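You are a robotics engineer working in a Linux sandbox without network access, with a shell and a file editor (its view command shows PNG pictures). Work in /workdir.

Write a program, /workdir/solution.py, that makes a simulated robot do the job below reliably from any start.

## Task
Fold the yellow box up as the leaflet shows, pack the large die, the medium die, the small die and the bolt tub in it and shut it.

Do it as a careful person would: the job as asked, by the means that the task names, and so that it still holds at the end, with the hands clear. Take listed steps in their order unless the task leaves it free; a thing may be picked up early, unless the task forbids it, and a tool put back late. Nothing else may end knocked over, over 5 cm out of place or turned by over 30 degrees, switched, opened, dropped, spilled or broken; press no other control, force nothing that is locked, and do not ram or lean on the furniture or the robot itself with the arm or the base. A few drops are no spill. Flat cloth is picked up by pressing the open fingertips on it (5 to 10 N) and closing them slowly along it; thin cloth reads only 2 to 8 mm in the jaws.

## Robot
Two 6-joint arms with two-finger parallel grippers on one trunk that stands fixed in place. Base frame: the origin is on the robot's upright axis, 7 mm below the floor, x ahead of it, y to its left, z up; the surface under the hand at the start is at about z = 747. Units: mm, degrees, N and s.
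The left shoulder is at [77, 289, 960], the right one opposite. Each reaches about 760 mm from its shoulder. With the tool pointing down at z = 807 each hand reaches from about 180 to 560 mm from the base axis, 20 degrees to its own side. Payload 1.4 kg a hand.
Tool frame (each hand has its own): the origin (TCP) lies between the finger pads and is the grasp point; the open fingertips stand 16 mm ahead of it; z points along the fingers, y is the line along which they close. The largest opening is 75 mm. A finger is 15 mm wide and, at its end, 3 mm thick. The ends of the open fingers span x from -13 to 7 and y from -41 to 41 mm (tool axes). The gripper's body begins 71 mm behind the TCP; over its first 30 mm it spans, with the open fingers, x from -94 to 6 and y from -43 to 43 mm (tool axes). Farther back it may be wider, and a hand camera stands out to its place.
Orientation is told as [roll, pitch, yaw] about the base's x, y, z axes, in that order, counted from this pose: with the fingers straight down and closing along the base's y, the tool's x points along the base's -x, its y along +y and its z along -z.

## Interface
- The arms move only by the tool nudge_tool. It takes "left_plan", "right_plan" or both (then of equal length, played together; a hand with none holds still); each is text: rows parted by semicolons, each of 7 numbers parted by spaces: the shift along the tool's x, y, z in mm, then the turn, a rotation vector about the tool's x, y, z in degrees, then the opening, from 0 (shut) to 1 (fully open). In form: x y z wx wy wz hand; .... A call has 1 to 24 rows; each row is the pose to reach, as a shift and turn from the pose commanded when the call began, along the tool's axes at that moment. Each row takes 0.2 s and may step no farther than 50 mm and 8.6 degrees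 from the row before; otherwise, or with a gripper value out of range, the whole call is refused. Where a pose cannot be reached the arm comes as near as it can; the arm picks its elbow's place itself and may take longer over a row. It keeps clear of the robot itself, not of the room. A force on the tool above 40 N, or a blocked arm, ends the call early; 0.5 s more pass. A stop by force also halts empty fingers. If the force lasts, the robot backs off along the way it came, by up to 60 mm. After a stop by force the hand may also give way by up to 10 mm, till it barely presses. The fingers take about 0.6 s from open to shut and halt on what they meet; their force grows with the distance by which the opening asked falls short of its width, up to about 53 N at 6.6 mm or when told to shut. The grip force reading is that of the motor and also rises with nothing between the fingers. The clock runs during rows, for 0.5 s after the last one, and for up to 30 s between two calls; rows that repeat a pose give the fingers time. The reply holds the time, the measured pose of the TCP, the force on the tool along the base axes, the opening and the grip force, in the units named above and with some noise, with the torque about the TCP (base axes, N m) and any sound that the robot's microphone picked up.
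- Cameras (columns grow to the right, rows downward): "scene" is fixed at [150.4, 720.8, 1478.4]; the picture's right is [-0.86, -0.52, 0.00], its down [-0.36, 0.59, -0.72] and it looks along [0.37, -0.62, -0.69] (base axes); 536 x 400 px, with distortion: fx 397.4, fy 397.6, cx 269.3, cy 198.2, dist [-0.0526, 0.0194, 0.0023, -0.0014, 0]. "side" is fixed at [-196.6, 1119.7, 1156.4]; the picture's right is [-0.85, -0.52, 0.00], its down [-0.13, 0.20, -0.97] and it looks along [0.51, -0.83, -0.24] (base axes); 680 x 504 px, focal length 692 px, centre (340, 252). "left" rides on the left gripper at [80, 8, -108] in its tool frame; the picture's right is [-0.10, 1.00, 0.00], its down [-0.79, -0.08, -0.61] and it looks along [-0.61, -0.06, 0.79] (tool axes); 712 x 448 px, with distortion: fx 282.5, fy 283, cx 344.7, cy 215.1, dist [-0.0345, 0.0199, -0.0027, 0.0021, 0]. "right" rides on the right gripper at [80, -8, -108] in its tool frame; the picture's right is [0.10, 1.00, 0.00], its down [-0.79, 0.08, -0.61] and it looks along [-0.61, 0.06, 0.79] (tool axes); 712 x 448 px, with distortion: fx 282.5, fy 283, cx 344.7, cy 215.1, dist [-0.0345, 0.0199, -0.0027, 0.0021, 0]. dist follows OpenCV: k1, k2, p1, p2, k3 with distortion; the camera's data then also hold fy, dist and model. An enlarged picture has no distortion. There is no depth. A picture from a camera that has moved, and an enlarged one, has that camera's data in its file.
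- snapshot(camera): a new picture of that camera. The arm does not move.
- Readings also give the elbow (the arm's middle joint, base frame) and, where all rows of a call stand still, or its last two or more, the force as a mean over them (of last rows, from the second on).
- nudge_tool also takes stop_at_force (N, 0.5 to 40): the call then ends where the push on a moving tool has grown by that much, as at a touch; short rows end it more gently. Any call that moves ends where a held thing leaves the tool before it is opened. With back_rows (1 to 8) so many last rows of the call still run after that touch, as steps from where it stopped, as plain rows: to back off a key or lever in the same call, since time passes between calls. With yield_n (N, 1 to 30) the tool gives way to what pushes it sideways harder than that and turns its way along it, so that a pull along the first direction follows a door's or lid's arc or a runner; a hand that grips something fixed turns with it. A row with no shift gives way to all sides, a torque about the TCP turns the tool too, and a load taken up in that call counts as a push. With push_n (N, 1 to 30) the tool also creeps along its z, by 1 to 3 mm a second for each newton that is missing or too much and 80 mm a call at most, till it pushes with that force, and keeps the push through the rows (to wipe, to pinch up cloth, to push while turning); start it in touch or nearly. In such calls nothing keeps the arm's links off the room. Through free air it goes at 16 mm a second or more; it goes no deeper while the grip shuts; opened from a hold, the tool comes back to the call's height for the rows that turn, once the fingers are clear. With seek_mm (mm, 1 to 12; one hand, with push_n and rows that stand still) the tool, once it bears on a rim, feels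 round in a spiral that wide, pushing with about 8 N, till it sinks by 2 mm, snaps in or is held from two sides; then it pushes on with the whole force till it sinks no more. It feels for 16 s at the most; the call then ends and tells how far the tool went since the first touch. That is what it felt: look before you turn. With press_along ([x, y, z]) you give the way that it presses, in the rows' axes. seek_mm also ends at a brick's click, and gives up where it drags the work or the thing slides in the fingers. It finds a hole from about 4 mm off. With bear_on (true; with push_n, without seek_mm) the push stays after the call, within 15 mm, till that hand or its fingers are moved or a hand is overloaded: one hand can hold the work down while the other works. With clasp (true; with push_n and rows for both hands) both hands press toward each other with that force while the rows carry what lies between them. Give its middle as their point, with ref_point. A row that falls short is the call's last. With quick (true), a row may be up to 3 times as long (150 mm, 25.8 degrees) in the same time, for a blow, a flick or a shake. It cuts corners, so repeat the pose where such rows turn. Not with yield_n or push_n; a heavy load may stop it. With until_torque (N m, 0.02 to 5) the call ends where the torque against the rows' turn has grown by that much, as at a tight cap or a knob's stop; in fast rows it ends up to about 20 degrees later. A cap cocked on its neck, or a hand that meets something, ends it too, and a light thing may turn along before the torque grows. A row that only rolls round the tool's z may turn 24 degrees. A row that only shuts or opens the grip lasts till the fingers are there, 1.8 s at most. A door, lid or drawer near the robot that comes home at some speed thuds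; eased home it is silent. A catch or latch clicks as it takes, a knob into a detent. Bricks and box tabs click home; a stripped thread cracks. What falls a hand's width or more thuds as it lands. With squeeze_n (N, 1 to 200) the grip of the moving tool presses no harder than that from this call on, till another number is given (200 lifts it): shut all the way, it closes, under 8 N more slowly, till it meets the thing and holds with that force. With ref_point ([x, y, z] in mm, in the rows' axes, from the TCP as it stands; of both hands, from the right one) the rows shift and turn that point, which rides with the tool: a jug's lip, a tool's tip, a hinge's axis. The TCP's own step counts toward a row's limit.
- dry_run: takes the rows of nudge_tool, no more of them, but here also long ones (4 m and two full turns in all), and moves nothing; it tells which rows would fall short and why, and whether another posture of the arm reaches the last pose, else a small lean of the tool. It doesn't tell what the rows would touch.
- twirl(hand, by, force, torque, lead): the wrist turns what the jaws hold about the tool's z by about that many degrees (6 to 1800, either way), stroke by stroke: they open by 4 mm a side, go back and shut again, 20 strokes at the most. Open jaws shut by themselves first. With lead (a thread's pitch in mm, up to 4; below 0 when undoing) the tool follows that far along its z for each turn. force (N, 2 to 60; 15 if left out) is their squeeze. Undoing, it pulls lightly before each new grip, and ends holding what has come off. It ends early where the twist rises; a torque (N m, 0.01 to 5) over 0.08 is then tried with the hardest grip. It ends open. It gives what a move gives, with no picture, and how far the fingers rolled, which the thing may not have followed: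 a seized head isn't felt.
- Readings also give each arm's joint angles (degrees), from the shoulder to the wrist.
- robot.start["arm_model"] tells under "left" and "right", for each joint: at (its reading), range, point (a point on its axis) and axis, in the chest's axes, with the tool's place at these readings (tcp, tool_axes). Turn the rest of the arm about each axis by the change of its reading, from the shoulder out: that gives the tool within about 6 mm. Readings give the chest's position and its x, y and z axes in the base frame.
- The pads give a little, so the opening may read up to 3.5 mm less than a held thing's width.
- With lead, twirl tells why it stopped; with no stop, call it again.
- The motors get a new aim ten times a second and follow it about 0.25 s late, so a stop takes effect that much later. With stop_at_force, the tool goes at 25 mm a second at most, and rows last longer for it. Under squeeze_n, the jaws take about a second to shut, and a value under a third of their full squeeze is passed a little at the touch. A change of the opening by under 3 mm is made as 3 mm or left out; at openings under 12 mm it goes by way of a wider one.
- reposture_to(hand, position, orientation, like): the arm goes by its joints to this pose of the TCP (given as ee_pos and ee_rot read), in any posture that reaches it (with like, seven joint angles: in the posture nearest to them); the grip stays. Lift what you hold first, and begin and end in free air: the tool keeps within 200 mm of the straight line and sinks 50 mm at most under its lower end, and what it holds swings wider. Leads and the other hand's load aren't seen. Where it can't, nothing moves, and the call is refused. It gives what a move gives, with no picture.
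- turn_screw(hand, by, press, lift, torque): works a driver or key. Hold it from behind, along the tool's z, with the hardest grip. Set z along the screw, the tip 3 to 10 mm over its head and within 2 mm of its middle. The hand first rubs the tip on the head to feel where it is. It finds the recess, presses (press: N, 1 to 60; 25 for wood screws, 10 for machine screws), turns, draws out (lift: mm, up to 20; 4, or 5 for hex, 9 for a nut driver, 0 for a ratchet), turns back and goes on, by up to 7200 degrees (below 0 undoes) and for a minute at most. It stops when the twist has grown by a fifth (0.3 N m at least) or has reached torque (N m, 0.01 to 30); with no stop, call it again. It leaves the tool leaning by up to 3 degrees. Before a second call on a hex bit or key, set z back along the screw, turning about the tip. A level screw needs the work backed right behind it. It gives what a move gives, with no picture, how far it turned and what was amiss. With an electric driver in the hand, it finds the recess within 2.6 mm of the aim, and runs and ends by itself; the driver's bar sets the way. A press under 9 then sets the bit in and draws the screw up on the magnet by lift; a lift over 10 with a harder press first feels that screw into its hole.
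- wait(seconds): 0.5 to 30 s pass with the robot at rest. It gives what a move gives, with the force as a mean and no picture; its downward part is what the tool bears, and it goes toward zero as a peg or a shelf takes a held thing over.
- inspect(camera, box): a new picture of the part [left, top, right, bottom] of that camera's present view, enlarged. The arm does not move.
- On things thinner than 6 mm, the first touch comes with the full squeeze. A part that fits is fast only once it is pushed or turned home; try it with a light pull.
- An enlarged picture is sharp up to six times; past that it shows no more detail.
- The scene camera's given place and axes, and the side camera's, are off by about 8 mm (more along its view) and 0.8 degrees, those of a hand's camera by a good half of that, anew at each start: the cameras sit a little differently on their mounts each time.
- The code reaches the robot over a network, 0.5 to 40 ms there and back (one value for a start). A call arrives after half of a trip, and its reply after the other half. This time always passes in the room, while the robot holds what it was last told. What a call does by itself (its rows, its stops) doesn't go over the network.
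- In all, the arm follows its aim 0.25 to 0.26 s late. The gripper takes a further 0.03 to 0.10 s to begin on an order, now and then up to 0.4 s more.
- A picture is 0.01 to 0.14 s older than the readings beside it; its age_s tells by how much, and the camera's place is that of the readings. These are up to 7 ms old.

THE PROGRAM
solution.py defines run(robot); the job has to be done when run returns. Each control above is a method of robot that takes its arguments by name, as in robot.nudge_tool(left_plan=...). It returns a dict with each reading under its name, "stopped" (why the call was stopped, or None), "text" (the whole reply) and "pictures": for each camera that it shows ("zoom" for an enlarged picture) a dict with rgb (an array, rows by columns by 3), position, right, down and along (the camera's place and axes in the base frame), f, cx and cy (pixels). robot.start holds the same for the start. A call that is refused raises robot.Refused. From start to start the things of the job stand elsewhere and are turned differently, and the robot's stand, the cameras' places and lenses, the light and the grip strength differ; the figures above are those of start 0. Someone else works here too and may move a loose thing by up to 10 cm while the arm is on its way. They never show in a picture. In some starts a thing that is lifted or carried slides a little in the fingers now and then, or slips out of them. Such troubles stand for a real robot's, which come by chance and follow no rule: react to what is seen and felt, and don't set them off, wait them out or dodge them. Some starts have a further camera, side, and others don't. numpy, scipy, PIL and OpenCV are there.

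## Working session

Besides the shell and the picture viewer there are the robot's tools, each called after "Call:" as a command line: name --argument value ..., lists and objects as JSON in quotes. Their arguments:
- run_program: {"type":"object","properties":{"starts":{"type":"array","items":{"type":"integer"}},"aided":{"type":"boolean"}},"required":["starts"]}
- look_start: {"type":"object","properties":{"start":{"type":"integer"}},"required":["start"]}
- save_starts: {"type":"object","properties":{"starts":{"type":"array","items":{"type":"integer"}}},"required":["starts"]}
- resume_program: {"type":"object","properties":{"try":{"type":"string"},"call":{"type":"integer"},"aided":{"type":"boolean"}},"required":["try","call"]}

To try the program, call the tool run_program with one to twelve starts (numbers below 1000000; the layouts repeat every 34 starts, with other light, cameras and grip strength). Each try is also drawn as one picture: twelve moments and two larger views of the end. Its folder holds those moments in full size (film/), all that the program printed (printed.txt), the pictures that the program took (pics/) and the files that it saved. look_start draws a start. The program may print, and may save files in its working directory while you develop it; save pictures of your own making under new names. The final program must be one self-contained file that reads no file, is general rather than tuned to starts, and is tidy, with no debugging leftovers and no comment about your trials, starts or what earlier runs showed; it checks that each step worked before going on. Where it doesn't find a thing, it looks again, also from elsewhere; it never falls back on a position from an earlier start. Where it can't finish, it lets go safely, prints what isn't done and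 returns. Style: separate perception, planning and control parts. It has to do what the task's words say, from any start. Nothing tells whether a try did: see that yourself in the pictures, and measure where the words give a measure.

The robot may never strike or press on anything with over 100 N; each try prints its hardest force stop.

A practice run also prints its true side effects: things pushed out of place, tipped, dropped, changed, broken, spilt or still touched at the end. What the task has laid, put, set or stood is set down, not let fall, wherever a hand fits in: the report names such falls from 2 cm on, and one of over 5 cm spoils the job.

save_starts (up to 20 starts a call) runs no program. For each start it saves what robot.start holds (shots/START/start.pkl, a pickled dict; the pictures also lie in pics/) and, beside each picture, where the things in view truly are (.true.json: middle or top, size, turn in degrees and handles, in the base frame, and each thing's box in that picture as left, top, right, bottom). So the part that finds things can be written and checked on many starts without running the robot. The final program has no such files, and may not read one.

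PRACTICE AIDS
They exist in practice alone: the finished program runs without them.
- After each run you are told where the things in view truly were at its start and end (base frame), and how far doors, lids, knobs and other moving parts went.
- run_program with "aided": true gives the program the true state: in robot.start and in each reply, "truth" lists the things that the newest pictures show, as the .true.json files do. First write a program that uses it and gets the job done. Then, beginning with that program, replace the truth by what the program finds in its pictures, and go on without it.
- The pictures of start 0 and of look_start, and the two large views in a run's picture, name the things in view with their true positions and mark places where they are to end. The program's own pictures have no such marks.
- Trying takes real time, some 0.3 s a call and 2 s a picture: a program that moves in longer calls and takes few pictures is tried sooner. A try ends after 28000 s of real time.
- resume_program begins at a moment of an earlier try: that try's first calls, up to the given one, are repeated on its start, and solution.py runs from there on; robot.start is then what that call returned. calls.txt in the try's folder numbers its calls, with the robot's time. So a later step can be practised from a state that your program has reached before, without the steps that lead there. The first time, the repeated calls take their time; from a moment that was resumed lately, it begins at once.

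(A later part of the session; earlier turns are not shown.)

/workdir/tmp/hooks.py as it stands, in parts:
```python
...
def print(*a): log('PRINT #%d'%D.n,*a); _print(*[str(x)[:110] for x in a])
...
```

```bash
cd /workdir; cat src/ctl.py; cat src/bench.py
```

```text
# ====================================================================================================
# Control: the soft arms, and the moves that fold, pack and shut the box
# ====================================================================================================

FRICTION_LAG = np.array([0.42, 1.45, 0.9, 1.35, 0.95, 1.05])
STIFFNESS = np.array([75.0, 75.0, 75.0, 13.0, 13.0, 10.0])
WRIST_DELAY = np.array([0, 0, 0, 0.45, 0.45, 0.45])


class Hindered(Exception):
    """A move could not be made or was stopped; it may be tried again."""


class GiveUp(Exception):
    """The job cannot be finished."""


class Step:
    """A waypoint: tool pose, jaw width (None keeps it), and the force (N) that a point of the tool exerts."""

    def __init__(self, T, width=None, force=(0, 0, 0), speed=None, at=TIP):
        torque = np.cross(T[:3, :3] @ (at - TIP) / 1000, force)
        self.T, self.width, self.load, self.speed = T, width, np.r_[force, torque].astype(float), speed


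class Arm:
    """One arm: its calibration, where it is, and where it has been told to be."""

    def __init__(self, start, hand):
        self.hand, self.side = hand, 1 if hand == "left" else -1
        self.chain = Chain(start, hand)
        self.chain.low[2] = 21.0
        self.offset = np.zeros(6)
        self.base, self.flange = np.eye(4), np.eye(4)
        self.mount = self.stated_mount = inv(read_pose(start, hand)) @ View(start["pictures"][hand]).pose
        self.lag, self.bias, self.lead = FRICTION_LAG.copy(), np.zeros(6), np.zeros(6)
        self.grip, self.load, self.softness = 1.0, np.zeros(6), 1.0
        self.read(start)
        self.q_aim, self.q_cmd, self.anchored = self.q.copy(), None, False

    def read(self, reply):
        self.q = self.chain.ik(read_pose(reply, self.hand))
        self.opening, self.squeeze = reply[self.hand + "_opening"], reply[self.hand + "_finger_force"]
        self.force, self.torque = np.array(reply[self.hand + "_wrist_force"]), np.array(reply[self.hand + "_torque"])

    def pose_at(self, q):
        return self.base @ self.chain.fk(q + self.offset) @ self.flange

    @property
    def pose(self):
        return self.pose_at(self.q)

    @property
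    def aim(self):
        return self.pose_at(self.q_aim)

    def angles(self, T):
        """Motor angles for true tool poses."""
        return self.chain.ik(inv(self.base) @ T @ inv(self.flange)) - self.offset

    def slack(self, q):
        """Degrees left to the nearest joint limit."""
        return np.minimum(q - self.chain.low, self.chain.high - q).min(-1)

    def solve(self, T, margin=2.5):
        """Motor angles within the limits for a true tool pose, and by how much they miss it."""
        q = np.clip(self.angles(T), self.chain.low + margin, self.chain.high - margin)
        distance, angle = gap(self.pose_at(q), T)
        return q, distance + 3 * angle

    def give(self, q, load):
        """How far (degrees) the soft joints give way under a load at the fingertips."""
        T, J = self.chain.fk_jacobian(q)
        torque = load[3:] + np.cross(T[:3, :3] @ TIP / 1000, load[:3])
        return np.degrees((J[:3].T @ load[:3] / 1000 + J[3:].T @ torque) * self.softness / STIFFNESS)

    def gauge(self):
        """Corrects the softness of the joints by the force that is read while the hand presses on the table."""
        if self.force[2] > 12:
            self.softness = np.clip(self.softness * ((2 - self.load[2]) / self.force[2]) ** 0.4, 0.7, 1.15)

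    def command(self, q, load, ahead):
        """The motor command that, friction and load allowed for, takes the arm on to q."""
        self.lead = np.clip(self.lead + (q - self.q_aim) / 0.15, -1, 1)
        self.q_aim, self.load = q, load
        q = q + ahead + self.bias + self.lag * self.lead + self.give(q, load)
        return np.clip(q, self.chain.low + 0.3, self.chain.high - 0.3)


class Rig:
    """Both arms, moved together along paths of true tool poses."""

    def __init__(self, robot):
        self.robot = robot
        self.left, self.right = self.arms = Arm(robot.start, "left"), Arm(robot.start, "right")
        self.heard = ""

    def take(self, reply):
        for arm in self.arms:
            arm.read(reply)
        self.heard += str(reply.get("heard") or "")
        return reply

    @property
    def clicked(self):
        """Whether both tabs have been heard to go home."""
        return self.heard.count("click") > 1

    def anchor(self, arm, q=None):
        """Commands an absolute pose, so that the command is known exactly."""
        q = arm.q if q is None else q
        T = arm.chain.fk(q)
        angles = Rotation.from_matrix(T[:3, :3] @ TOOL_DOWN).as_euler("xyz", degrees=True)
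        self.take(self.robot.reposture_to(hand=arm.hand, position=[float(v) for v in T[:3, 3]],
                                          orientation=[float(v) for v in angles]))
        arm.q_cmd, arm.q_aim, arm.lead, arm.anchored = q.copy(), arm.q.copy(), np.zeros(6), True

    def send(self, rows, **options):
        """Plays rows of (motor command, opening) for each arm, in as few calls as can be."""
        held = {arm: (arm.q_cmd, arm.grip) for arm in self.arms}
        while any(rows.values()):
            origins = {arm: arm.chain.fk(arm.q_cmd) for arm in rows}
            plans, played = {arm: [] for arm in rows}, []
            previous = {arm: arm.q_cmd for arm in rows}
            for k in range(len(next(iter(rows.values())))):
                gaps = [gap(arm.chain.fk(previous[arm]), arm.chain.fk(steps[k][0])) for arm, steps in rows.items()]
                parts = int(max(max(d / 45, a / 8) for d, a in gaps)) + 1
                if len(played) + parts > 24:
                    break
                played += [k] * parts
                for arm, steps in rows.items():
                    for i in range(1, parts + 1):
                        D = inv(origins[arm]) @ arm.chain.fk(previous[arm] + (steps[k][0] - previous[arm]) * i / parts)
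                        numbers = [*D[:3, 3], *np.degrees(rotvec(D[:3, :3])), steps[k][1]]
                        plans[arm].append(" ".join("%.3f" % v for v in numbers))
                    previous[arm] = steps[k][0]
            reply = self.take(self.robot.nudge_tool(**{arm.hand + "_plan": ";".join(p) for arm, p in plans.items()}, **options))
            stopped = reply["stopped"] or ""
            short = " ".join(f"{key} {value}" for key, value in reply.items() if "out of reach" in key)
            row = re.search(r"row (\d+)", stopped or short)
            last = played[min(int(row.group(1)), len(played)) - 1] if row else played[-1]
            for arm, steps in rows.items():
                arm.q_cmd, arm.grip = ([(arm.q_cmd, arm.grip)] + steps)[last + (not short)]
            rows = {arm: steps[last + (not stopped):] for arm, steps in rows.items()}
            if stopped or short:
                self.heed(stopped, short)
                count = max(map(len, rows.values()))
                rows = {arm: rows.get(arm, [held[arm]] * count) for arm in self.arms}

    def heed(self, stopped, short):
        """Keeps the commands in step with a call that was stopped or fell short; only the jaws' slip alarm is passed over."""
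        halted = short or "left the tool" not in stopped
        for arm in self.arms:
            arm.anchored = False
            if stopped:
                arm.q_cmd = arm.q.copy()
            if halted:
                arm.q_aim, arm.load = arm.q.copy(), np.zeros(6)
        if halted:
            raise Hindered(stopped or short)

    def go(self, paths, speed=100.0, **options):
        """Moves each arm through its waypoints; the arms reach waypoints of the same number together."""
        paths = {arm: [s if isinstance(s, Step) else Step(s) for s in (path if isinstance(path, list) else [path])]
                 for arm, path in paths.items()}
        targets = {arm: [] for arm in paths}
        last = {arm: (arm.aim, arm.q_aim, arm.grip, arm.load) for arm in paths}
        for k in range(max(map(len, paths.values()))):
            goals = {arm: path[min(k, len(path) - 1)] for arm, path in paths.items()}
            gaps = [(*gap(last[arm][0], goal.T), np.linalg.norm((goal.load - last[arm][3])[:3])) for arm, goal in goals.items()]
            pace = min(goal.speed or speed for goal in goals.values())
            swing = max(np.abs(arm.solve(goal.T)[0] - last[arm][1])[:4].max() for arm, goal in goals.items())
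            count = int(np.ceil(max(max(d / min(0.2 * pace, 32), max(a, swing) / min(0.06 * pace, 6.5), f / 4, 0.1) for d, a, f in gaps)))
            for arm, goal in goals.items():
                T, q, grip, load = last[arm]
                new_grip = grip if goal.width is None else float(np.clip(goal.width / JAWS, 0, 1))
                for s in np.arange(1, count + 1) / count:
                    q, miss = arm.solve(blend(T, goal.T, s))
                    if miss > 6:
                        raise Hindered(f"the {arm.hand} hand falls {miss:.0f} mm short of its path")
                    targets[arm].append((q, grip + s * (new_grip - grip), load + s * (goal.load - load)))
                last[arm] = (goal.T, q, new_grip, goal.load)
        self.play(targets, **options)

    def play(self, targets, **options):
        """Plays rows of (motor angles, opening, load), with the sluggish wrist joints led a little."""
        rows = {}
        for arm, steps in targets.items():
            steps = steps + steps[-1:]
            angles = np.array([arm.q_aim] + [step[0] for step in steps + steps[-1:]])
            ahead = (angles[2:] - angles[:-2]) / 2 * WRIST_DELAY
            rows[arm] = [(arm.command(q, load, lead), grip) for (q, grip, load), lead in zip(steps, ahead)]
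        self.send(rows, **options)

    def settle(self, *arms, tolerance=1.2, rounds=4):
        """Corrects what friction has left between the arms' aims and their readings."""
        for corrected in range(rounds):
            rows = {}
            for arm in arms:
                distance, angle = gap(arm.pose @ pose(p=TIP), arm.aim @ pose(p=TIP))
                if corrected and distance > max(9, 21 - 6 * corrected):
                    raise Hindered(f"something is in the {arm.hand} hand's way")
                if distance > tolerance or angle > 0.8 * tolerance:
                    error = arm.q_aim - arm.q
                    lead = np.where(np.abs(error) > [0.08, 0.1, 0.12, 0.2, 0.2, 0.4], np.sign(error), 0)
                    pull = (arm.q_cmd - arm.q) * lead
                    step = 0.75 * error * np.abs(lead) + lead * np.maximum(0.72 * arm.lag - pull, 0)
                    arm.lead = np.where(lead == 0, arm.lead, lead)
                    rows[arm] = [(np.clip(arm.q_cmd + step, arm.chain.low + 0.3, arm.chain.high - 0.3), arm.grip)] * 2
            if not rows:
                return
            self.send(rows)

    def set_grip(self, grips, **options):
        self.send({arm: [(arm.q_cmd, grip)] for arm, grip in grips.items()}, **options)
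SEARCH_RADIUS = 830.0


class Eyes:
    """Takes pictures, with each camera where the calibration puts it and the arms masked."""

    def __init__(self, rig):
        self.rig = rig
        self.fixed = {name: picture for name, picture in rig.robot.start["pictures"].items() if name in ("scene", "side")}
        self.gains = {name: white_balance(View(picture), rig.arms) for name, picture in rig.robot.start["pictures"].items()}
        self.corrections = dict.fromkeys(sorted(self.fixed), np.eye(4))

    def masked(self, view):
        for arm in self.rig.arms:
            centres, radii = arm_balls(arm, arm.q, arm.opening)
            view.hide(centres, radii + 8)
        return view

    def from_hand(self, arm):
        view = View(self.rig.robot.snapshot(camera=arm.hand)["pictures"][arm.hand], self.gains[arm.hand])
        arm.q = arm.chain.ik(view.pose @ inv(arm.stated_mount))
        view.pose, view.spread = arm.pose @ arm.mount, np.repeat([0.4, 1.5], 3)
        return self.masked(view)

    def from_room(self, camera, points=None):
        """A fixed camera's view, enlarged round the points if some are given."""
        if points is None:
            view = View(self.rig.robot.snapshot(camera=camera)["pictures"][camera], self.gains[camera])
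        else:
            whole = View(self.fixed[camera])
            whole.pose = self.corrections[camera] @ whole.pose
            pixels, size = whole.project(points), np.array([whole.width, whole.height])
            corners = np.r_[np.clip(pixels.min(0) - 14, 0, size - 60), np.clip(pixels.max(0) + 14, 60, size)]
            view = View(self.rig.robot.inspect(camera=camera, box=[int(v) for v in corners])["pictures"]["zoom"], self.gains[camera])
        view.pose = self.corrections[camera] @ view.pose
        return self.masked(view)

    def from_around(self, points):
        return [self.from_room(camera, points) for camera in self.corrections]


class Bench:
    """The robot with what it knows of the room and the box: it looks, and takes the hands about without collisions."""

    def __init__(self, robot):
        self.rig = Rig(robot)
        self.eyes = Eyes(self.rig)
        self.room = self.box = None
        self.rests, self.pinning = {}, None

    def other(self, arm):
        return self.rig.right if arm is self.rig.left else self.rig.left

    def travel(self, arm, goal, width=None, weight=0.0):
        """Takes a hand, and what it holds if that has a weight (N), through free air to a pose."""
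        grip = arm.grip if width is None else width / JAWS
        if arm.solve(goal)[1] > 6:
            raise Hindered(f"the {arm.hand} hand does not reach its place")
        rows, lack = route(self.room, self.box, arm, self.other(arm), goal, max(arm.opening, grip * JAWS), 15 * (weight > 0))
        if lack > 14:
            raise Hindered(f"the {arm.hand} hand has no free way")
        grips = np.linspace(arm.grip, grip, len(rows) + 1)[1:]
        self.rig.play({arm: [(q, g, np.eye(6)[2] * weight) for q, g in zip(rows, grips)]}, **({} if weight else {"squeeze_n": 200}))
        if not arm.anchored and not weight:
            self.rig.anchor(arm, rows[-1])

    def park(self, arm):
        if arm.hand in self.rests and gap(arm.aim, self.rests[arm.hand])[0] > 30:
            self.travel(arm, self.rests[arm.hand], JAWS)

    def make_way(self, arm, poses):
        """Parks the other arm if it is in the way of these poses."""
        other, poses = self.other(arm), np.concatenate([poses, above(poses, 70)])
        if arm_clearance(other, other.q_aim, other.opening, arm, arm.angles(poses), JAWS) < 110:
            self.park(other)

    def pin(self, way):
        """Presses the box to the table with shut fingers."""
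        arm, T = way.arm, self.box.pose @ way.keys[0]
        self.make_way(arm, T[None])
        self.travel(arm, T @ pose(p=(0, 0, -60)), 0)
        self.rig.go({arm: T @ pose(p=(0, 0, -12))}, 120)
        self.rig.settle(arm, tolerance=3)
        self.pinning = arm
        self.rig.go({arm: [T, Step(T, force=(0, 0, -PIN_FORCE))]}, 25)
        arm.gauge()

    def unpin(self):
        if self.pinning:
            arm, self.pinning = self.pinning, None
            self.rig.go({arm: [arm.aim, above(arm.aim, 8), above(arm.aim, 8) @ pose(p=(0, 0, -60))]}, 120)

    def let_go(self):
        """Opens the jaws a little and lifts both hands clear of whatever they touch."""
        for arm in sorted(self.rig.arms, key=lambda arm: arm is self.pinning):
            grip = min(arm.opening + 16, JAWS) / JAWS
            with suppress(Hindered):
                self.rig.play({arm: [(arm.q, grip, np.zeros(6))] * 3}, squeeze_n=200)
            for away in (0, 30, 60):
                with suppress(Hindered):
                    start = pose(p=(away, arm.side * away, 25 + away)) @ arm.pose
                    rows = np.linspace(arm.q, raised(arm, start, self.box.pose[2, 3] + 125), 3 if away else 8)[1:]
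                    self.rig.play({arm: [(q, grip, np.zeros(6)) for q in rows]})
                    break
        self.pinning = None

    def glance(self, arms=(), loose=None):
        """Finds the box's place and folds anew with the fixed cameras and those of these hands. Gives the views."""
        views = [self.eyes.from_hand(arm) for arm in arms] + self.eyes.from_around(self.box.points())
        if is_seen(found := track_box(self.box, views, loose or {}), views):
            self.box = found
        return views

    def observe(self, arms, loose):
        """Finds what a move has made of the loose creases; if a glance shows too little, looks from elsewhere."""
        expected, views = self.box, self.glance(arms, loose)
        if not is_seen(self.box, views) or any(is_missing(self.box, views, name) for name in list(loose)[-1:]):
            self.box = expected.moved(self.box.pose)
            self.examine(loose, views)

    def examine(self, loose=None, views=()):
        """Looks the box over with each hand's camera in turn, and again from other places till they show it."""
        self.unpin()
        views = list(views)
        for rank in (0, 9, 33):
            for arm in self.rig.arms:
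                self.park(self.other(arm))
                views.append(self.look_at(arm, self.box.points()[::23], rank))
            views += self.eyes.from_around(self.box.points())
            found = review_folds(track_box(self.box, views, loose or {}), views, LOCKED if self.rig.clicked else [])
            if is_seen(found, views):
                self.box = found
                return
            self.park(self.rig.right)
            self.box, views = search_place(self.box, views + [self.eyes.from_room(camera) for camera in self.eyes.corrections]), []
        raise GiveUp("the box is not to be seen on the table")

    def look_at(self, arm, points, rank=0):
        """A view of some points from a good place for the hand's camera; a higher rank gives a less good one."""
        postures = lookouts(self.room, self.box, arm, self.other(arm), points)
        for q in np.roll(postures, -rank, 0)[:80:20]:
            with suppress(Hindered):
                self.travel(arm, arm.pose_at(q), JAWS)
                return self.eyes.from_hand(arm)
        raise Hindered(f"the {arm.hand} hand has no place to look from")

    def find(self):
        """Finds the items anew: the right hand looks where they seem to be, where they were, and then at the rest of the table."""
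        arm, items, places = self.rig.right, self.room.items, self.room.places(-60)
        places = places[np.linalg.norm(places - arm.chain.points[0], axis=1) < SEARCH_RADIUS]
        places[:, 2] += CARD * (panel_at(apply(inv(self.box.pose), places)[:, :2]) == 0)
        unseen, close = places[self.room.support(places) > 0][::23], []
        former = {item: item.place for item in items if item.place is not None}
        for each in self.rig.arms:
            self.park(each)
        far = self.eyes.from_around(unseen)
        for look in range(14):
            found = find_items(items, places, far + close, self.box)
            missing = [item for item in items
                       if item not in found or item_scores(item, found[item][None], close, self.box, 3)[0] < ITEM_SEEN]
            for item in items:
                item.place = found.get(item, former.get(item))
            if not missing:
                return
            likely = [item.place for item in missing if item in found or item in former and look < 4]
            focus = likely[look % len(likely)] if likely and look % 3 < 2 else unseen[unseen[:, 1].argmin()] + [0, 80, 0]
            distances = np.linalg.norm(unseen - focus, axis=1)
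            close.append(self.look_at(arm, focus + square(40, 40), 6 * look))
            left = (distances > 90) & ~(close[-1].sees(unseen) & (distances < 250))
            unseen = unseen[left] if left.any() else unseen
        raise GiveUp("the " + " and the ".join(item.name for item in missing) + " cannot be found")

    def look_round(self, arm, sightings):
        """Calibrates an arm and its camera by looking at the flat blank from many sides; gives the views."""
        self.park(self.other(arm))
        postures = lookouts(self.room, self.box, arm, self.other(arm), self.box.points()[::23])
        views, close_ups = [], []
        for choice in (postures, postures[1::3], postures[2::3]):
            for q in spread_out(choice, 7, arm.q):
                with suppress(Hindered):
                    self.travel(arm, arm.chain.fk(q), JAWS)
                close_ups.append(View(self.rig.robot.inspect(camera=arm.hand, box=FINGERTIP_WINDOW)["pictures"]["zoom"]))
                view = self.eyes.from_hand(arm)
                if locate_camera(view, self.box, [4.0, 25.0]):
                    views.append(view)
                    sightings.append((arm, arm.q, inv(self.box.pose) @ view.pose))
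                    self.box = Box(calibrate_arms(sightings, self.box.pose)[0])
            if len(views) >= 5 and calibrate_mount(arm, close_ups):
                self.box = Box(calibrate_arms(sightings, self.box.pose)[0])
                return views
        raise GiveUp(f"the {arm.hand} hand's camera does not find the flat box")

    def chart(self, views):
        """Maps the table from these views, and picks the places where the arms rest."""
        self.room = map_room(views, self.box)
        places = [np.array(self.eyes.fixed[camera]["position"]) for camera in self.eyes.corrections]
        self.rests = {arm.hand: resting_pose(self.room, self.box, arm, places) for arm in self.rig.arms}

    def survey(self):
        """Finds the flat blank, calibrates the arms and the cameras on it, and maps the table."""
        rig, eyes = self.rig, self.eyes
        scene = eyes.masked(View(eyes.fixed["scene"], eyes.gains["scene"]))
        self.box = fit_box(Box(search_blank(scene, ROUGH_LEVEL)[0]), [scene], (12, 8, 5, 4), 20, {})[0]
        self.chart([scene])
        for arm in rig.arms:
            rig.anchor(arm)
        sightings, views = [], []
        for arm in rig.arms:
            views += self.look_round(arm, sightings)
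        self.park(rig.right)
        for view, sighting in zip(views, sightings):
            view.pose = self.box.pose @ sighting[2]
        for camera in list(eyes.corrections):
            view = eyes.from_room(camera, self.box.points())
            stated = view.pose
            if locate_camera(view, self.box, [1.0, 8.0]):
                eyes.corrections[camera] = view.pose @ inv(stated)
                views.append(eyes.from_room(camera))
            else:
                del eyes.corrections[camera]
        self.chart(views)
        self.room.items = [Item(name) for name in ITEM_PROFILES]
        self.find()
```

```bash
cd /workdir; python tmp/ca.py 154_start514 452 468 right | cut -c1-250; grep -n "^46[0-3]\b" runs/154_start514/calls.txt | cut -c1-1500; ls runs/154_start514; cat tmp/ca.py; for r in 503 500; do grep -n -B4 -A3 "passed its limit" runs/154_start$r/dev.txt | cut -c1-200; done
```

```text
452 nud [264, -11, 818] [44, 18, 128, 16, 82, 68] [1, -1, 2] 41.5 
453 nud [269, 0, 781] [45, 26, 127, 9, 83, 69] [-3, -4, 2] 41.5 
454 nud [272, 6, 786] [46, 26, 126, 9, 83, 69] [0, -1, -3] 41.5 
455 nud [272, 5, 785] [46, 26, 126, 9, 83, 69] [3, 3, -2] 41.5 
456 nud [269, 2, 783] [46, 26, 127, 9, 83, 69] [4, 1, -2] 41.5 
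457 nud [269, 3, 783] [46, 26, 127, 9, 83, 70] [0, -2, -3] 41.5 
458 nud [300, 88, 821] [52, 40, 89, 40, 88, 75] [-5, -7, 2] 41.5 
459 nud [303, 96, 808] [53, 44, 83, 43, 88, 75] [-3, -6, 10] 38.8 
460 nud [303, 98, 807] [54, 58, 59, 67, 91, 76] [-1, -3, 19] 38.8 
461 nud [311, 111, 811] [53, 45, 83, 40, 88, 75] [2, 1, 1] 53.7 
462 nud [292, 85, 767] [54, 58, 68, 58, 92, 75] [-1, -2, 1] 55.4 stopped in row 14 (right hand): the force on the tool passed
463 nud [301, 97, 767] [53, 51, 81, 42, 90, 75] [3, 5, -1] 55.4 
464 nud [300, 92, 767] [52, 47, 90, 32, 88, 74] [3, 4, 1] 32.6 
465 nud [300, 92, 767] [52, 47, 90, 32, 88, 74] [2, 4, 0] 32.6 
466 nud [297, 87, 781] [55, 62, 56, 70, 94, 76] [-4, -7, 15] 16.3 
467 nud [301, 96, 787] [55, 62, 54, 70, 94, 76] [-1, -1, 15] 5.4 
468 nud [300, 89, 784] [54, 58, 64, 63, 93, 75] [2, 4, 4] 25.8 
460:460 1029.4 s nudge_tool
461:461 1033.3 s nudge_tool
462:462 1036.7 s nudge_tool
463:463 1039.4 s nudge_tool
calls.txt
dev.pkl
dev.txt
film
film.png
pics
printed.txt
solution.py
"""ca.py FULLRUN from to hand: readings"""
import sys,pickle,numpy as np
d=pickle.load(open(f'runs/{sys.argv[1]}/dev.pkl','rb')); h=sys.argv[4]; I=lambda v:[int(round(x)) for x in v]
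for n,k,r in d['calls']:
    if int(sys.argv[2])<=n<=int(sys.argv[3]) and h+'_ee_pos' in r and k[0] in 'nrw': print(n,k[:3],I(r[h+'_ee_pos']),I(np.array(r[h+'_joint angles'])[[0,1,3,4,5,6]]),I(r[h+'_wrist_force']),r[h+'_opening'],*[(x+str(r[x]))[:130] for x in r if 'reach' in x],(r['stopped'] or '')[:60])
22-#130 t=226/243 near_side l (-40, 1, 20) 
23-   settle#134 l [3.9, 5.6, 1.6]
24-   [137]  stopped in row 20 (left hand): the held thing left the tool; the comma
25-   [138]  stopped in row 1 (left hand): the held thing left the tool; the comman
26:   [140]  stopped in row 2 (left hand): the force on the tool passed its limit a
27:PRINT #140 Trying again: stopped in row 2 (left hand): the force on the tool passed its limit at 40 N (the readings are from after the stop); the commanded pose is now the measured one
28-  see#154 (475,241,11)  agree 0.97/1311 moved 8/1
29-  examined#154 ns=79 nfe=-6 nbe=-6
30-   find#157 2 ['l2', 's3', 'm2', 'b4']
67-   settle#396 l [5.7, 5.6, 2.0]
68-  see#399 (373,138,0)  agree 0.97/434
69-   stuck#407 tip [ -6.7 -75.6  44. ] dev [ -6.7 -13.1  -6.4] op 39.1
70-   rolling#409 tip [ -9.8 -78.8   5.2] dev [ -9.9 -24.6 -42.7] op 55.1
71:   [413]  stopped in row 11 (right hand): the force on the tool passed its limit
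72:PRINT #413 Trying again: stopped in row 11 (right hand): the force on the tool passed its limit at 40 N (the readings are from after the stop); the commanded pose is now the measured one
73-  see#427 (373,128,-0)  agree 0.73/691 moved 10/1 TRUE top=40 inner=67 SEEN top=31 inner=2
74-  examined#427 front=43 top=11 inner=95 ns=83 nfe=87 nbe=88 fs=81 ffe=81 fbe=91 WAS front=37 top=31 inner=2
75-   find#431 2 ['s1', 'm0', 'l0', 'b1']
```

```bash
cd /workdir; grep -h -o "\(stuck\|rolling\)#[0-9]* tip.*" /dev/null; for d in runs/14[0-9]_* runs/15[0-4]_*; do [ -f $d/dev.txt ] && grep "stuck#\|rolling#" $d/dev.txt | python -c "
import sys,re
o=[]
for l in sys.stdin:
    v=re.findall(r'-?\d+\.\d*',l.split('tip')[1]); o.append(('S' if 'stuck' in l else 'r')+'%.0f/%.0f'%(float(v[2]),float(v[-1])))
if o: print('$d'[5:],*o,end=' | ')
"; done; echo; python tmp/ca.py 154_start500 406 414 right | cut -c1-150; python tmp/ca.py 154_start503 134 141 left | cut -c1-150; grep -n "TOP\b.*=\|WALL.*=\|INNER.*=" src/blank.py | head -4
```

```text
143_start81 r48/38 r39/40 r33/46 r3/47 r8/39 r21/38 r11/37 r11/38 | 144_start79 r39/38 r5/45 | 144_start81 r42/39 r2/46 | 144_start83 r37/43 r5/47 | 144_start89 r3/40 | 144_start90 r36/41 r4/45 | 144_start91 r38/41 r36/46 r33/48 r32/47 r32/48 r32/46 r26/46 | 144_start92 r37/38 r3/46 | 144_start93 r11/39 | 144_start94 r0/41 | 144_start95 r36/42 r3/46 | 147_start100 r41/42 r38/47 r9/55 | 147_start101 r38/39 r4/55 r11/38 | 147_start103 r40/39 r32/48 r28/55 r29/56 r24/54 | 147_start105 r35/39 r8/47 | 147_start113 r34/40 r6/51 | 147_start120 r34/39 r4/50 | 147_start96 r32/40 r6/55 | 147_start97 r38/40 r3/45 | 147_start98 r10/39 | 147_start99 r34/40 r3/48 | 148_start104 r20/38 | 148_start106 r43/39 r5/57 | 148_start107 r47/41 r42/48 r8/55 | 148_start108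 r12/37 | 148_start109 r10/38 | 148_start110 r18/38 | 148_start111 r45/37 r16/43 | 148_start147 r46/45 r5/48 | 151_start102 r43/40 r42/45 r34/55 r33/54 | 151_start112 r13/40 | 151_start17 r49/40 r5/42 | 151_start507 r46/40 r43/48 r45/57 r44/54 r44/57 r44/55 r46/55 r44/56 r42/54 r44/56 | 151_start509 r17/39 | 151_start510 r45/40 r46/46 r41/49 r37/56 r34/54 r44/56 r32/54 | 151_start515 r44/38 r5/47 | 151_start518 r16/38 | 153_start507 r16/56 | 154_start500 S44/39 r5/55 S43/55 r6/55 r5/42 | 154_start503 r7/42 | 154_start507 S44/40 r4/55 | 154_start511 S46/37 r15/55 | 154_start512 r23/40 | 154_start513 r28/38 | 154_start514 S46/39 r6/55 r6/55 | 154_start516 r11/42 | 154_start518 r19/38 | 154_start519 r9/41 | 
406 nud [362, 70, 813] [46, 46, 80, 39, 87, 49] [-1, -2, 10] 39.4 
407 nud [362, 72, 807] [49, 56, 61, 58, 95, 50] [-1, -3, 19] 39.1 
408 nud [367, 96, 818] [47, 46, 79, 35, 85, 50] [5, 4, 0] 54.8 
409 nud [359, 69, 767] [50, 61, 60, 56, 98, 51] [-3, -1, 7] 55.1 
410 nud [365, 86, 781] [47, 51, 78, 35, 88, 49] [4, 7, -1] 54.8 
411 nud [366, 84, 780] [47, 48, 85, 28, 88, 49] [3, 12, 1] 38.3 
412 nud [366, 84, 780] [47, 48, 85, 28, 88, 49] [2, 11, 1] 38.0 
413 nud [362, 74, 768] [48, 53, 76, 40, 94, 50] [2, 2, 6] 9.6 stopped in row 11 (right hand): the force on the tool passed
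414 nud [363, 76, 768] [48, 53, 76, 39, 94, 50] [-4, -4, 1] 25.8 
134 nud [422, 196, 812] [0, 36, 104, 47, 67, 104] [-1, -1, -3] 74.9 
135 nud [417, 200, 761] [0, 43, 106, 39, 68, 104] [0, 2, 25] 74.6 
136 nud [430, 201, 759] [0, 44, 104, 38, 68, 104] [-2, 1, 24] 49.8 
137 nud [436, 201, 767] [-3, 74, 58, 91, 61, 100] [3, 0, 2] 15.8 stopped in row 20 (left hand): the held thing left the tool;
138 nud [429, 200, 766] [-3, 73, 59, 91, 61, 100] [6, 1, 0] 15.8 stopped in row 1 (left hand): the held thing left the tool; 
139 nud [431, 204, 760] [-3, 75, 56, 92, 63, 99] [-10, -3, 19] 17.2 
140 nud [427, 202, 767] [-3, 73, 59, 91, 62, 98] [8, 1, 0] 26.1 stopped in row 2 (left hand): the force on the tool passed i
141 nud [421, 200, 773] [-2, 73, 59, 93, 62, 98] [0, 1, 5] 41.9 
```

```bash
cd /workdir; cat src/packing.py src/job.py
```

```text
LID_RANGES = {"back": (10, 92), "lid": (-10, 98)}
LID_HOLD = 82.0


def take_up(bench, item, way):
    """Finds an item close by, grips it and lifts it."""
    rig, arm, grip = bench.rig, way.arm, way.keys[0]
    bench.make_way(arm, way.keys)
    bench.travel(arm, grip @ APPROACH, way.opening)
    rig.settle(arm, tolerance=3)
    seen_at, likeness = sight(item, bench.eyes.from_hand(arm), bench.box)
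    if likeness < ITEM_SEEN or np.linalg.norm(seen_at - item.place) > 22:
        raise Hindered(f"the {item.name} is not where it was")
    grip = pose(p=seen_at - item.place) @ grip
    rig.go({arm: [grip @ APPROACH, grip @ pose(p=(0, 0, -10))]}, 60)
    rig.settle(arm, tolerance=2)
    rig.go({arm: grip}, 40)
    rig.set_grip({arm: 0}, squeeze_n=25 if item.lidded else 45)
    check_hold(arm, item)
    item.place = None
    rig.go({arm: Step(arm.pose_at(raised(arm, grip, bench.room.level + 50)), force=(0, 0, item.weight))}, 80)
    check_hold(arm, item)


def check_hold(arm, item):
    if arm.opening < item.radius or arm.squeeze < 10:
        raise Hindered(f"the {item.name} is not in the hand")


def set_down(bench, item, way):
    """Carries the held item to its place, stands it there and looks whether it does stand."""
    rig, arm, release = bench.rig, way.arm, way.keys[1]
    bench.travel(arm, above(release, OVER_WALL), weight=item.weight)
    rig.settle(arm, tolerance=2)
    check_hold(arm, item)
    rig.go({arm: [Step(above(release, 8), force=(0, 0, item.weight)), Step(release, force=(0, 0, -3), speed=15)]}, 50)
    check_hold(arm, item)
    rig.go({arm: [Step(release, arm.opening + 12)] * 3 + [above(release, OVER_WALL)]}, 70, squeeze_n=200)
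    rig.set_grip({arm: 1})
    item.place, likeness, _ = pinpoint(item, way.place, [bench.eyes.from_hand(arm)], bench.box)
    if likeness < ITEM_SEEN:
        bench.find()


def transfer(bench, item, way):
    if way.cost > OUT_OF_REACH:
        raise GiveUp(f"the {item.name} is out of reach")
    try:
        take_up(bench, item, way)
        set_down(bench, item, way)
        item.shifts += 1
    except Hindered:
        item.failures.append(way)
        raise


def way_aside(bench, item):
    """The way to stand an item on a free part of the table that is easy to reach."""
    return best_transfer(bench.room, bench.box, bench.rig.arms, item, free_places(bench.room, bench.box, bench.rig.right, item))


def is_packed(box, item):
    return panel_at(apply(inv(box.pose), item.place[None])[:, :2])[0] == 0


def pack(bench, item):
    """Puts an item into a free corner of the box; one that stands too far off is first brought nearer."""
    way = best_transfer(bench.room, bench.box, bench.rig.arms, item, free_corners(bench.room, bench.box, item))
    if way.cost > 12 and item.shifts < 3 and (aside := way_aside(bench, item)).cost < way.cost - 6:
        way = aside
    transfer(bench, item, way)


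def on_flap(hinge, lid, flap, along, deeper=0.0, force=(0, 0)):
    """The waypoint, seen from the front wall's crease, with shut fingers on the flap of the lowered lid."""
    place = [-2 * FLOOR_HALF - deeper, WALL] + LID * ray(90 - lid) + along * ray(90 - lid - flap)
    return hinge.step(np.maximum(place, (-np.inf, WALL + 8)), -40, 0, force=force)


def is_past(front, arm):
    """Whether the fingers have got in over the front wall, so that the flap has not caught on it."""
    return front.place_of(arm)[0][0] < -2 * TOP


def tuck_flap(bench, lowering, tucking, deeper):
    """One hand pushes the flap in and the other lowers the lid. Tells whether that sank so far that the flap must be inside."""
    rig, upper, lower = bench.rig, lowering.arm, tucking.arm
    bench.glance([lower], {"lid": (50, 77)})
    hinge, front = lowering.hinge.on(bench.box), tucking.hinge.on(bench.box)
    lid, flap = bench.box.folds["back"] + bench.box.folds["lid"] - 90, min(bench.box.folds["flap"], 60)
    if lid > 70:
        rig.go({upper: on_lid(hinge, 90, lid, LID_HOLD, -35, (-1, -2))}, 30)
    misread = hinge.place_of(upper)[0][1] - under_lid(90, lid, LID_HOLD)[1]
    rig.go({lower: on_flap(front, lid, flap - 28, 36)})
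    rig.settle(lower, tolerance=2)
    rig.go({lower: [on_flap(front, lid, angle, along, more, 2 * ray(-lid - angle))
                    for angle, along, more in np.linspace((flap, 32, 0), (113, 35, deeper), 5)]}, 30)
    bench.note("tucked", lower)
    if not is_past(front, lower):
        rig.go({upper: on_lid(hinge, 90, 56, LID_HOLD, -35), lower: on_flap(front, 60, 115, 35, deeper, (-2, 1))}, 30)
    for press in (5, 9) if is_past(front, lower) else ():
        rig.go({upper: on_lid(hinge, 90, 80, LID_HOLD, -35, (-1, -press)), lower: on_flap(front, 80, 108, 15, deeper, (-2, -press / 4))}, 20)
        bench.note("lowered", upper)
        if hinge.place_of(upper)[0][1] - np.clip(misread, -5, 4) < under_lid(90, 78, LID_HOLD)[1]:
            return True
    rig.go({upper: on_lid(hinge, 90, 61, LID_HOLD, -35),
            lower: [on_flap(front, 61, *place) for place in ((113, 20, deeper), (70, 34), (flap - 28, 65))]}, 30)
    return False


def shut_lid(bench, lowering, tucking):
    """One hand lowers the lid, the other tucks its flap in behind the front wall, and the first presses it home."""
    rig, upper, lower = bench.rig, lowering.arm, tucking.arm
    bench.make_way(upper, bench.box.pose @ lowering.keys)
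    _, lid, along = raise_back_wall(bench, lowering, 92)
    hinge = lowering.hinge.on(bench.box)
    rig.go({upper: [on_lid(hinge, 90, *stage, -35) for stage in np.linspace((lid, along), (64, LID_HOLD), 6)[1:]]}, 50)
    rig.settle(upper, tolerance=2)
    bench.box = bench.box.folded({"back": 90, "lid": 64, "flap": min(bench.box.folds["flap"], 60)})
    bench.travel(lower, on_flap(tucking.hinge.on(bench.box), 64, bench.box.folds["flap"] - 28, 65).T, 0)
    if not any(tuck_flap(bench, lowering, tucking, deeper) for deeper in (6, 11, 16)):
        raise Hindered("the flap does not go in")
    rig.go({lower: [tucking.hinge.on(bench.box).hand(place, -40) for place in ((8, 64), (60, 100))]}, 50)
    press_home(bench, lowering)


def press_home(bench, lowering):
    """Presses the lid down, lets go, and looks after a while whether it has stayed there."""
    rig, arm, hinge = bench.rig, lowering.arm, lowering.hinge.on(bench.box)
    rig.go({arm: on_lid(hinge, 90, 90, 100, -35, (0, -4))}, 30)
    for press in (8, 13, 18):
        rig.go({arm: on_lid(hinge, 90, 92, 100, -35, (0, -press))}, 30)
        bench.note("home", arm)
        if hinge.place_of(arm)[0][1] < WALL + 1:
            break
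    rig.go({arm: [on_lid(hinge, 90, angle, 100, -35) for angle in (90, 70, 50, 20)]}, 50)
    bench.box = bench.box.folded({"back": 88, "lid": 91, "flap": 88, "near_wing": 92, "far_wing": 92})
    rig.take(rig.robot.wait(seconds=5))
    bench.observe(rig.arms, LID_RANGES)
# ====================================================================================================
# The job: the steps in their order, each checked before the next
# ====================================================================================================

COST_LIMITS = (7, 15, 40)
SHUT, AJAR = 5.0, 14.0


class Task:
    """One step of the job: the least angles that it has to leave, the plans by which it can be done, and the move that does it.

    The tasks that it needs have to be still in order whenever it is begun."""

    def __init__(self, label, least, plans, act, tries, needs=()):
        self.label, self.least, self.plans, self.act, self.tries, self.needs = label, least, plans, act, tries, needs
        self.leeway = 0

    def done(self, folds):
        """A crease that has been folded far enough, or as far as it will go, may sag a little."""
        lack = max(angle - folds[name] for name, angle in self.least.items())
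        if lack < 0 or not self.tries:
            self.leeway = 4 if self.tries else 9
        return lack < self.leeway


def folding_stages(bench):
    """The leaflet's steps in their order; the tasks within a stage may be done in any order."""
    arms, rig = bench.rig.arms, bench.rig

    def task(label, least, move, act, tries, needs=()):
        return Task(label, least, lambda folds: [[move]], partial(act, bench), tries, needs)

    def crease(name, goal, enough):
        low, steep = (bending(arms, name, steepest) for steepest in (STEEP, 90))
        return Task(name, {name: enough}, lambda folds: [[low if folds[name] < STEEP else steep]], partial(bend, bench, goal=goal), 18)

    def ear(name, enough):
        return Task(name, {name: enough}, lambda folds: ear_plans(arms, name, folds[name]), partial(turn_ear, bench, name=name), 7)

    front_ears = [ear("near_front_ear", 77), ear("far_front_ear", 77)]
    back_ears = [ear("near_back_ear", 85), ear("far_back_ear", 85)]
    front = task("front", {"front": 25}, front_raising(rig.right), partial(raise_front, delays=iter((1, 4, 7, 10, 13))), 12, front_ears)
    top = task("top", {"roll": 27}, top_creasing(rig.right), crease_top, 4)
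    return [
        [crease("near_side", 168, 81), crease("far_side", 168, 81)],
        front_ears + back_ears,
        [front],
        [top],
        [task("roll", {"front": 84, "roll": 165}, front_rolling(rig.right), roll_front, 10, front_ears + [front])],
        [crease("near_wing", 180, 90), crease("far_wing", 180, 90), crease("flap", 114, 52)],
        [task("lid", {"back": 14}, lid_lifting(arms), lift_lid, 6, back_ears)],
        [task("back", {"back": 28}, lid_pushing(rig.left), push_lid_up, 6)],
    ]


def perform(bench, task, way, pin):
    """Does one move, with the other hand pinning the box or out of the way."""
    task.tries -= 1
    if pin is None:
        bench.make_way(way.arm, bench.box.pose @ way.keys)
    else:
        bench.pin(pin)
        bench.glance()
    try:
        task.act(way)
    except Hindered:
        way.cost += 2
        bench.room.setbacks.append(bench.box.pose)
        raise
    bench.room.setbacks.clear()
    bench.unpin()


def bring_in_reach(bench, choices, later=()):
    """Of some tasks, each given by its plans, the number of the easiest with its way and pin, if one is in reach.

    Otherwise the box is shifted or an item cleared out of its way, and None is given."""
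    room, arms = bench.room, bench.rig.arms
    options = [(k, *best_start(room, bench.box, plans, arms)) for k, plans in enumerate(choices)]
    *best, cost = min(options, key=lambda option: option[-1])
    for limit in COST_LIMITS:
        if cost < limit:
            return best
        if limit == COST_LIMITS[0]:
            with suppress(GiveUp):
                bench.find()
        if berth := best_berth(room, bench.box, arms, choices, later, limit):
            return relocate(bench, *berth)
        if limit > COST_LIMITS[0] and (item := item_in_the_way(room, bench.box, arms, choices, limit)):
            return transfer(bench, item, way_aside(bench, item))
    raise GiveUp("the box cannot be brought within reach")


def persist(bench, step, tries, items_shown=True):
    """Repeats a step till it tells that nothing is left to do; after a hindrance the hands let go and all is looked at anew."""
    hindered = False
    for _ in range(tries):
        try:
            if hindered:
                bench.let_go()
                bench.examine(LID_RANGES if bench.box.folds["back"] > 10 else {})
            if hindered and items_shown:
                bench.find()
            hindered = False
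            if step():
                return True
        except (Hindered, bench.rig.robot.Refused) as trouble:
            print("Trying again:", trouble)
            hindered = True
    return False


def fold_next(bench, stage, later):
    """Does one move for the easiest open task of a stage; tells whether the cameras show none to be open."""
    if len(stage) > 1 and all(task.done(bench.box.folds) for task in stage):
        bench.examine()
    folds = bench.box.folds
    left = [task for task in stage if not task.done(folds)]
    if undone := [need for task in left for need in task.needs if not need.done(folds)]:
        left, later = undone, left + later
    for task in left:
        if not task.tries:
            raise GiveUp(f"the {task.label} does not fold")
    if left and (easiest := bring_in_reach(bench, *([task.plans(folds) for task in tasks] for tasks in (left, later)))):
        perform(bench, left[easiest[0]], *easiest[1:])
    return not left


@cache
def last_moves(rig):
    return [lid_lowering(rig.left), flap_tucking(rig.right)] + [stowing(rig.right, corner) for corner in CORNERS]


def pack_next(bench):
    """Packs the first item that is not in the box; tells whether a last look shows them all in it."""
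    left = [item for item in bench.room.items if not is_packed(bench.box, item)]
    if len(left) == len(bench.room.items) and not bring_in_reach(bench, [[last_moves(bench.rig)]]):
        return False
    if left:
        pack(bench, left[0])
    else:
        bench.find()
    bench.glance([bench.rig.right])
    return not left and all(is_packed(bench.box, item) for item in bench.room.items)


def shut_next(bench):
    """Shuts the lid unless the cameras show it shut, and tells whether they do. One that is just ajar is only pressed."""
    if lid_gap(bench.box) > SHUT:
        lowering, tucking = (best_way(bench.room, bench.box, move, bench.rig.arms)[0] for move in last_moves(bench.rig)[:2])
        if lid_gap(bench.box) > AJAR:
            shut_lid(bench, lowering, tucking)
        else:
            bench.travel(lowering.arm, on_lid(lowering.hinge.on(bench.box), 90, 62, 100, -35).T, 0)
            press_home(bench, lowering)
    return lid_gap(bench.box) <= SHUT


def lid_gap(box):
    """By how many degrees the lid is short of shut."""
    return max(180 - box.folds["back"] - box.folds["lid"], 75 - box.folds["back"])


def fold_box(bench):
    bench.survey()
    stages = folding_stages(bench)
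    for k, stage in enumerate(stages):
        if not persist(bench, partial(fold_next, bench, stage, sum(stages[k + 1:], [])), 12 + 18 * len(stage)):
            raise GiveUp("the hands do not get on with the " + " or the ".join(task.label for task in stage))


def pack_box(bench):
    if not persist(bench, partial(pack_next, bench), 26):
        raise GiveUp("not all the items are seen in the box")


def shut_box(bench):
    if not persist(bench, partial(shut_next, bench), 6, items_shown=False):
        raise GiveUp("the lid does not stay shut")


def run(robot):
    bench = Bench(robot)
    left = {"folding the box": fold_box, "packing the box": pack_box, "shutting the box": shut_box}
    try:
        for name in list(left):
            left[name](bench)
            del left[name]
        print("The box is folded, packed and shut.")
    except (GiveUp, Hindered, robot.Refused, ValueError) as trouble:
        print(f"Not done: {', '.join(left)} ({trouble})")
        with suppress(robot.Refused):
            bench.let_go()
    for arm in bench.rig.arms:
        with suppress(Hindered, robot.Refused):
            bench.park(arm)
```

```bash
cd /workdir; sed -n 1,45p src/blank.py; grep -n "roll\|stuck\|pinch\|see#\|click" runs/154_start500/dev.txt | sed -n '/roll r/,$p' | head -32 | cut -c1-200; cat tmp/nv.py
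```

```text
CARD = 3.0


def mirrored(half):
    return half + [(-x, y) for x, y in reversed(half)]


def blank_panels():
    """name -> (parent, point on the crease, axis that folds it up, outline), all in the flat blank."""
    panels = {
        "floor": (None, (0, 0), (1, 0), mirrored([(86.5, -71.5), (86.5, 71.5)])),
        "front": ("floor", (0, -71.5), (-1, 0), mirrored([(88, -119.6), (88, -71.5)])),
        "top": ("front", (0, -119.6), (-1, 0), mirrored([(84, -126.4), (84, -119.6)])),
        "inner": ("top", (0, -126.4), (-1, 0), mirrored([(29.5, -172.7), (32, -175.6), (62.5, -175.6), (65, -172.7),
                                                          (81.1, -172.7), (84, -126.4)])),
        "back": ("floor", (0, 71.5), (1, 0), mirrored([(86.5, 71.5), (86.5, 119.6)])),
        "lid": ("back", (0, 119.6), (1, 0), mirrored([(82.8, 119.6), (82.8, 252.7)])),
        "flap": ("lid", (0, 252.7), (1, 0), mirrored([(77.7, 252.7), (65.6, 292.7)])),
    }
    one_side = {
        "side": ("floor", (86.5, 0), (0, -1), [(86.5, -68.1), (134.7, -68.1), (134.7, 68.1), (86.5, 68.1)]),
        "front_ear": ("side", (0, -68.1), (-1, 0), [(89.5, -128.3), (122.8, -128.3), (132.8, -108.2), (132.8, -68.1),
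                                                    (89.5, -68.1)]),
        "back_ear": ("side", (0, 68.1), (1, 0), [(89.5, 68.1), (132.8, 68.1), (132.8, 103.9), (122.7, 123.9),
                                                 (89.5, 123.9)]),
        "wing": ("lid", (82, 0), (0, -1), [(82, 125.5), (90.1, 127.7), (99.2, 133.8), (110.2, 147.3), (122.1, 169.7),
                                           (122.1, 230.8), (82, 246.4)]),
    }
    for label, s in (("near_", -1), ("far_", 1)):
        for name, (parent, (x, y), (ax, ay), outline) in one_side.items():
            panels[label + name] = (label + parent if parent == "side" else parent, (s * x, y), (ax, s * ay),
                                    [(s * a, b) for a, b in outline][::s])
    return panels


PANELS = blank_panels()
NAMES = list(PANELS)
SLOTS = [[(a, -67.3), (a, -62.8), (b, -62.8), (b, -67.3)] for a, b in ((29, 66), (-66, -29))]


def panel_poses(folds):
    """For each panel, what carries its points from the flat blank to where they are at these fold angles."""
    poses = {}
    for name, (parent, point, axis, _) in PANELS.items():
        R, p = rot([*axis, 0], folds.get(name, 0.0)), np.array([*point, CARD / 2])
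66:#392 t=728/829 roll r (0, -1, 10) pin [ 0. 42.] tilt 20
68:  see#399 (373,138,0)  agree 0.97/434
69:   stuck#407 tip [ -6.7 -75.6  44. ] dev [ -6.7 -13.1  -6.4] op 39.1
70:   rolling#409 tip [ -9.8 -78.8   5.2] dev [ -9.9 -24.6 -42.7] op 55.1
73:  see#427 (373,128,-0)  agree 0.73/691 moved 10/1 TRUE top=40 inner=67 SEEN top=31 inner=2
77:#433 t=809/916 roll r (20, -1, 10) pin [ 0. 42.] tilt 20
78:  see#438 (373,125,-0)  agree 0.94/423
79:   stuck#443 tip [ 15.4 -65.9  42.8] dev [ -4.6 -11.7  -5.1] op 55.4
80:   rolling#445 tip [  1.7 -85.4   5.9] dev [-18.3 -31.2 -42. ] op 55.4
81:   pinched#449 tip [ 13.6 -77.5   5.5] dev [ -6.4  -8.3 -13.1] op 45.8
82:   pinched#453 tip [ 13.5 -79.1   5.5] dev [ -6.5  -9.9 -13. ] op 45.8
83:   pinched#457 tip [ 13.8 -80.3   5.6] dev [ -6.3 -11.1 -13. ] op 45.5
84:   pinched#462 tip [ 13.8 -82.7   6.6] dev [ -6.3 -12.5 -11.9] op 45.2
85:   pinched#467 tip [ 13.4 -85.4   6.9] dev [ -6.6 -15.1 -11.6] op 44.9
86:   pinched#472 tip [ 13.9 -87.4   7.9] dev [ -6.2 -16.2 -10.7] op 44.7
87:   pinched#477 tip [ 13.7 -89.2   8. ] dev [ -6.3 -18.  -10.6] op 43.8
88:   pinched#482 tip [ 14.1 -89.9   8.4] dev [ -5.9 -17.7 -10.1] op 42.9
90:   pinched#488 tip [ 15.9 -77.5  22. ] dev [-4.1 -5.2  3.5] op 7.0
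91:  see#493 (376,123,-1) front=61 roll=46 agree 0.84/456 TRUE ffe=83 SEEN ffe=90
92:#494 t=968/1176 roll r (20, -1, 10) pin [ 0. 42.] tilt 20
93:  see#503 (375,123,-2)  agree 0.80/400 TRUE front=51 ffe=81 SEEN front=58 ffe=90
94:   rolling#508 tip [  4.6 -89.    5.3] dev [-15.4 -28.7 -44.4] op 42.0
96:   pinched#513 tip [ 12.4 -72.2   8.1] dev [ -7.6  -3.  -10.5] op 9.0
97:   pinched#517 tip [ 14.7 -72.9   8.3] dev [ -5.3  -3.7 -10.3] op 9.0
98:   pinched#521 tip [ 16.6 -73.6   9.7] dev [-3.4 -4.4 -8.8] op 8.7
99:   pinched#526 tip [ 16.6 -74.2   9.4] dev [-3.4 -4.  -9.1] op 9.9
100:   pinched#531 tip [ 18.6 -74.5   9.7] dev [-1.4 -4.3 -8.9] op 9.9
101:   pinched#536 tip [ 19.  -74.9  11.9] dev [-1.  -3.6 -6.6] op 11.0
102:   pinched#541 tip [ 19.2 -75.1  12. ] dev [-0.8 -3.9 -6.5] op 10.7
103:   pinched#546 tip [ 19.4 -76.7   8.5] dev [ -0.6  -4.4 -10.1] op 13.6
104:   [551] click, click 
105:   pinched#551 tip [ 19.9 -77.    8.8] dev [-0.1 -4.8 -9.8] op 13.6
"""nv.py width RUN:call...: pictures taken at given calls"""
exec(open('/workdir/tmp/lib.py').read()); ims=[]; W=int(sys.argv[1])
for x in sys.argv[2:]:
    run,*ns=x.split(':'); run='/workdir/runs/'+run; C=pickle.load(open(run+'/dev.pkl','rb'))['calls']; K=[c[0] for c in C if c[1] in('snapshot','inspect')]
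    P=sorted(glob.glob(run+'/pics/*.png'),key=lambda f:int(os.path.basename(f).split('_')[0]))[-len(K):]
    for n in map(int,ns):
        i=np.searchsorted(K,n); im=np.array(Image.open(P[i]).convert('RGB')); s=min(W/im.shape[1],W*.8/im.shape[0]); im=cv2.resize(np.clip(im*(110/im.mean()),0,255).astype(np.uint8),None,fx=s,fy=s,interpolation=cv2.INTER_AREA); cv2.putText(im,str(K[i]),(3,16),0,.5,(255,0,0),2); ims.append(im)
        T={t['name']:t for t in [c for c in C if c[0]==K[i]][0][2].get('truth',[])}; t=T.get('yellow box',{}); print(K[i],t.get('centre'),t.get('yaw'),t.get('tilt'),end='; ')
grid(ims,min(len(ims),1300//W))
```

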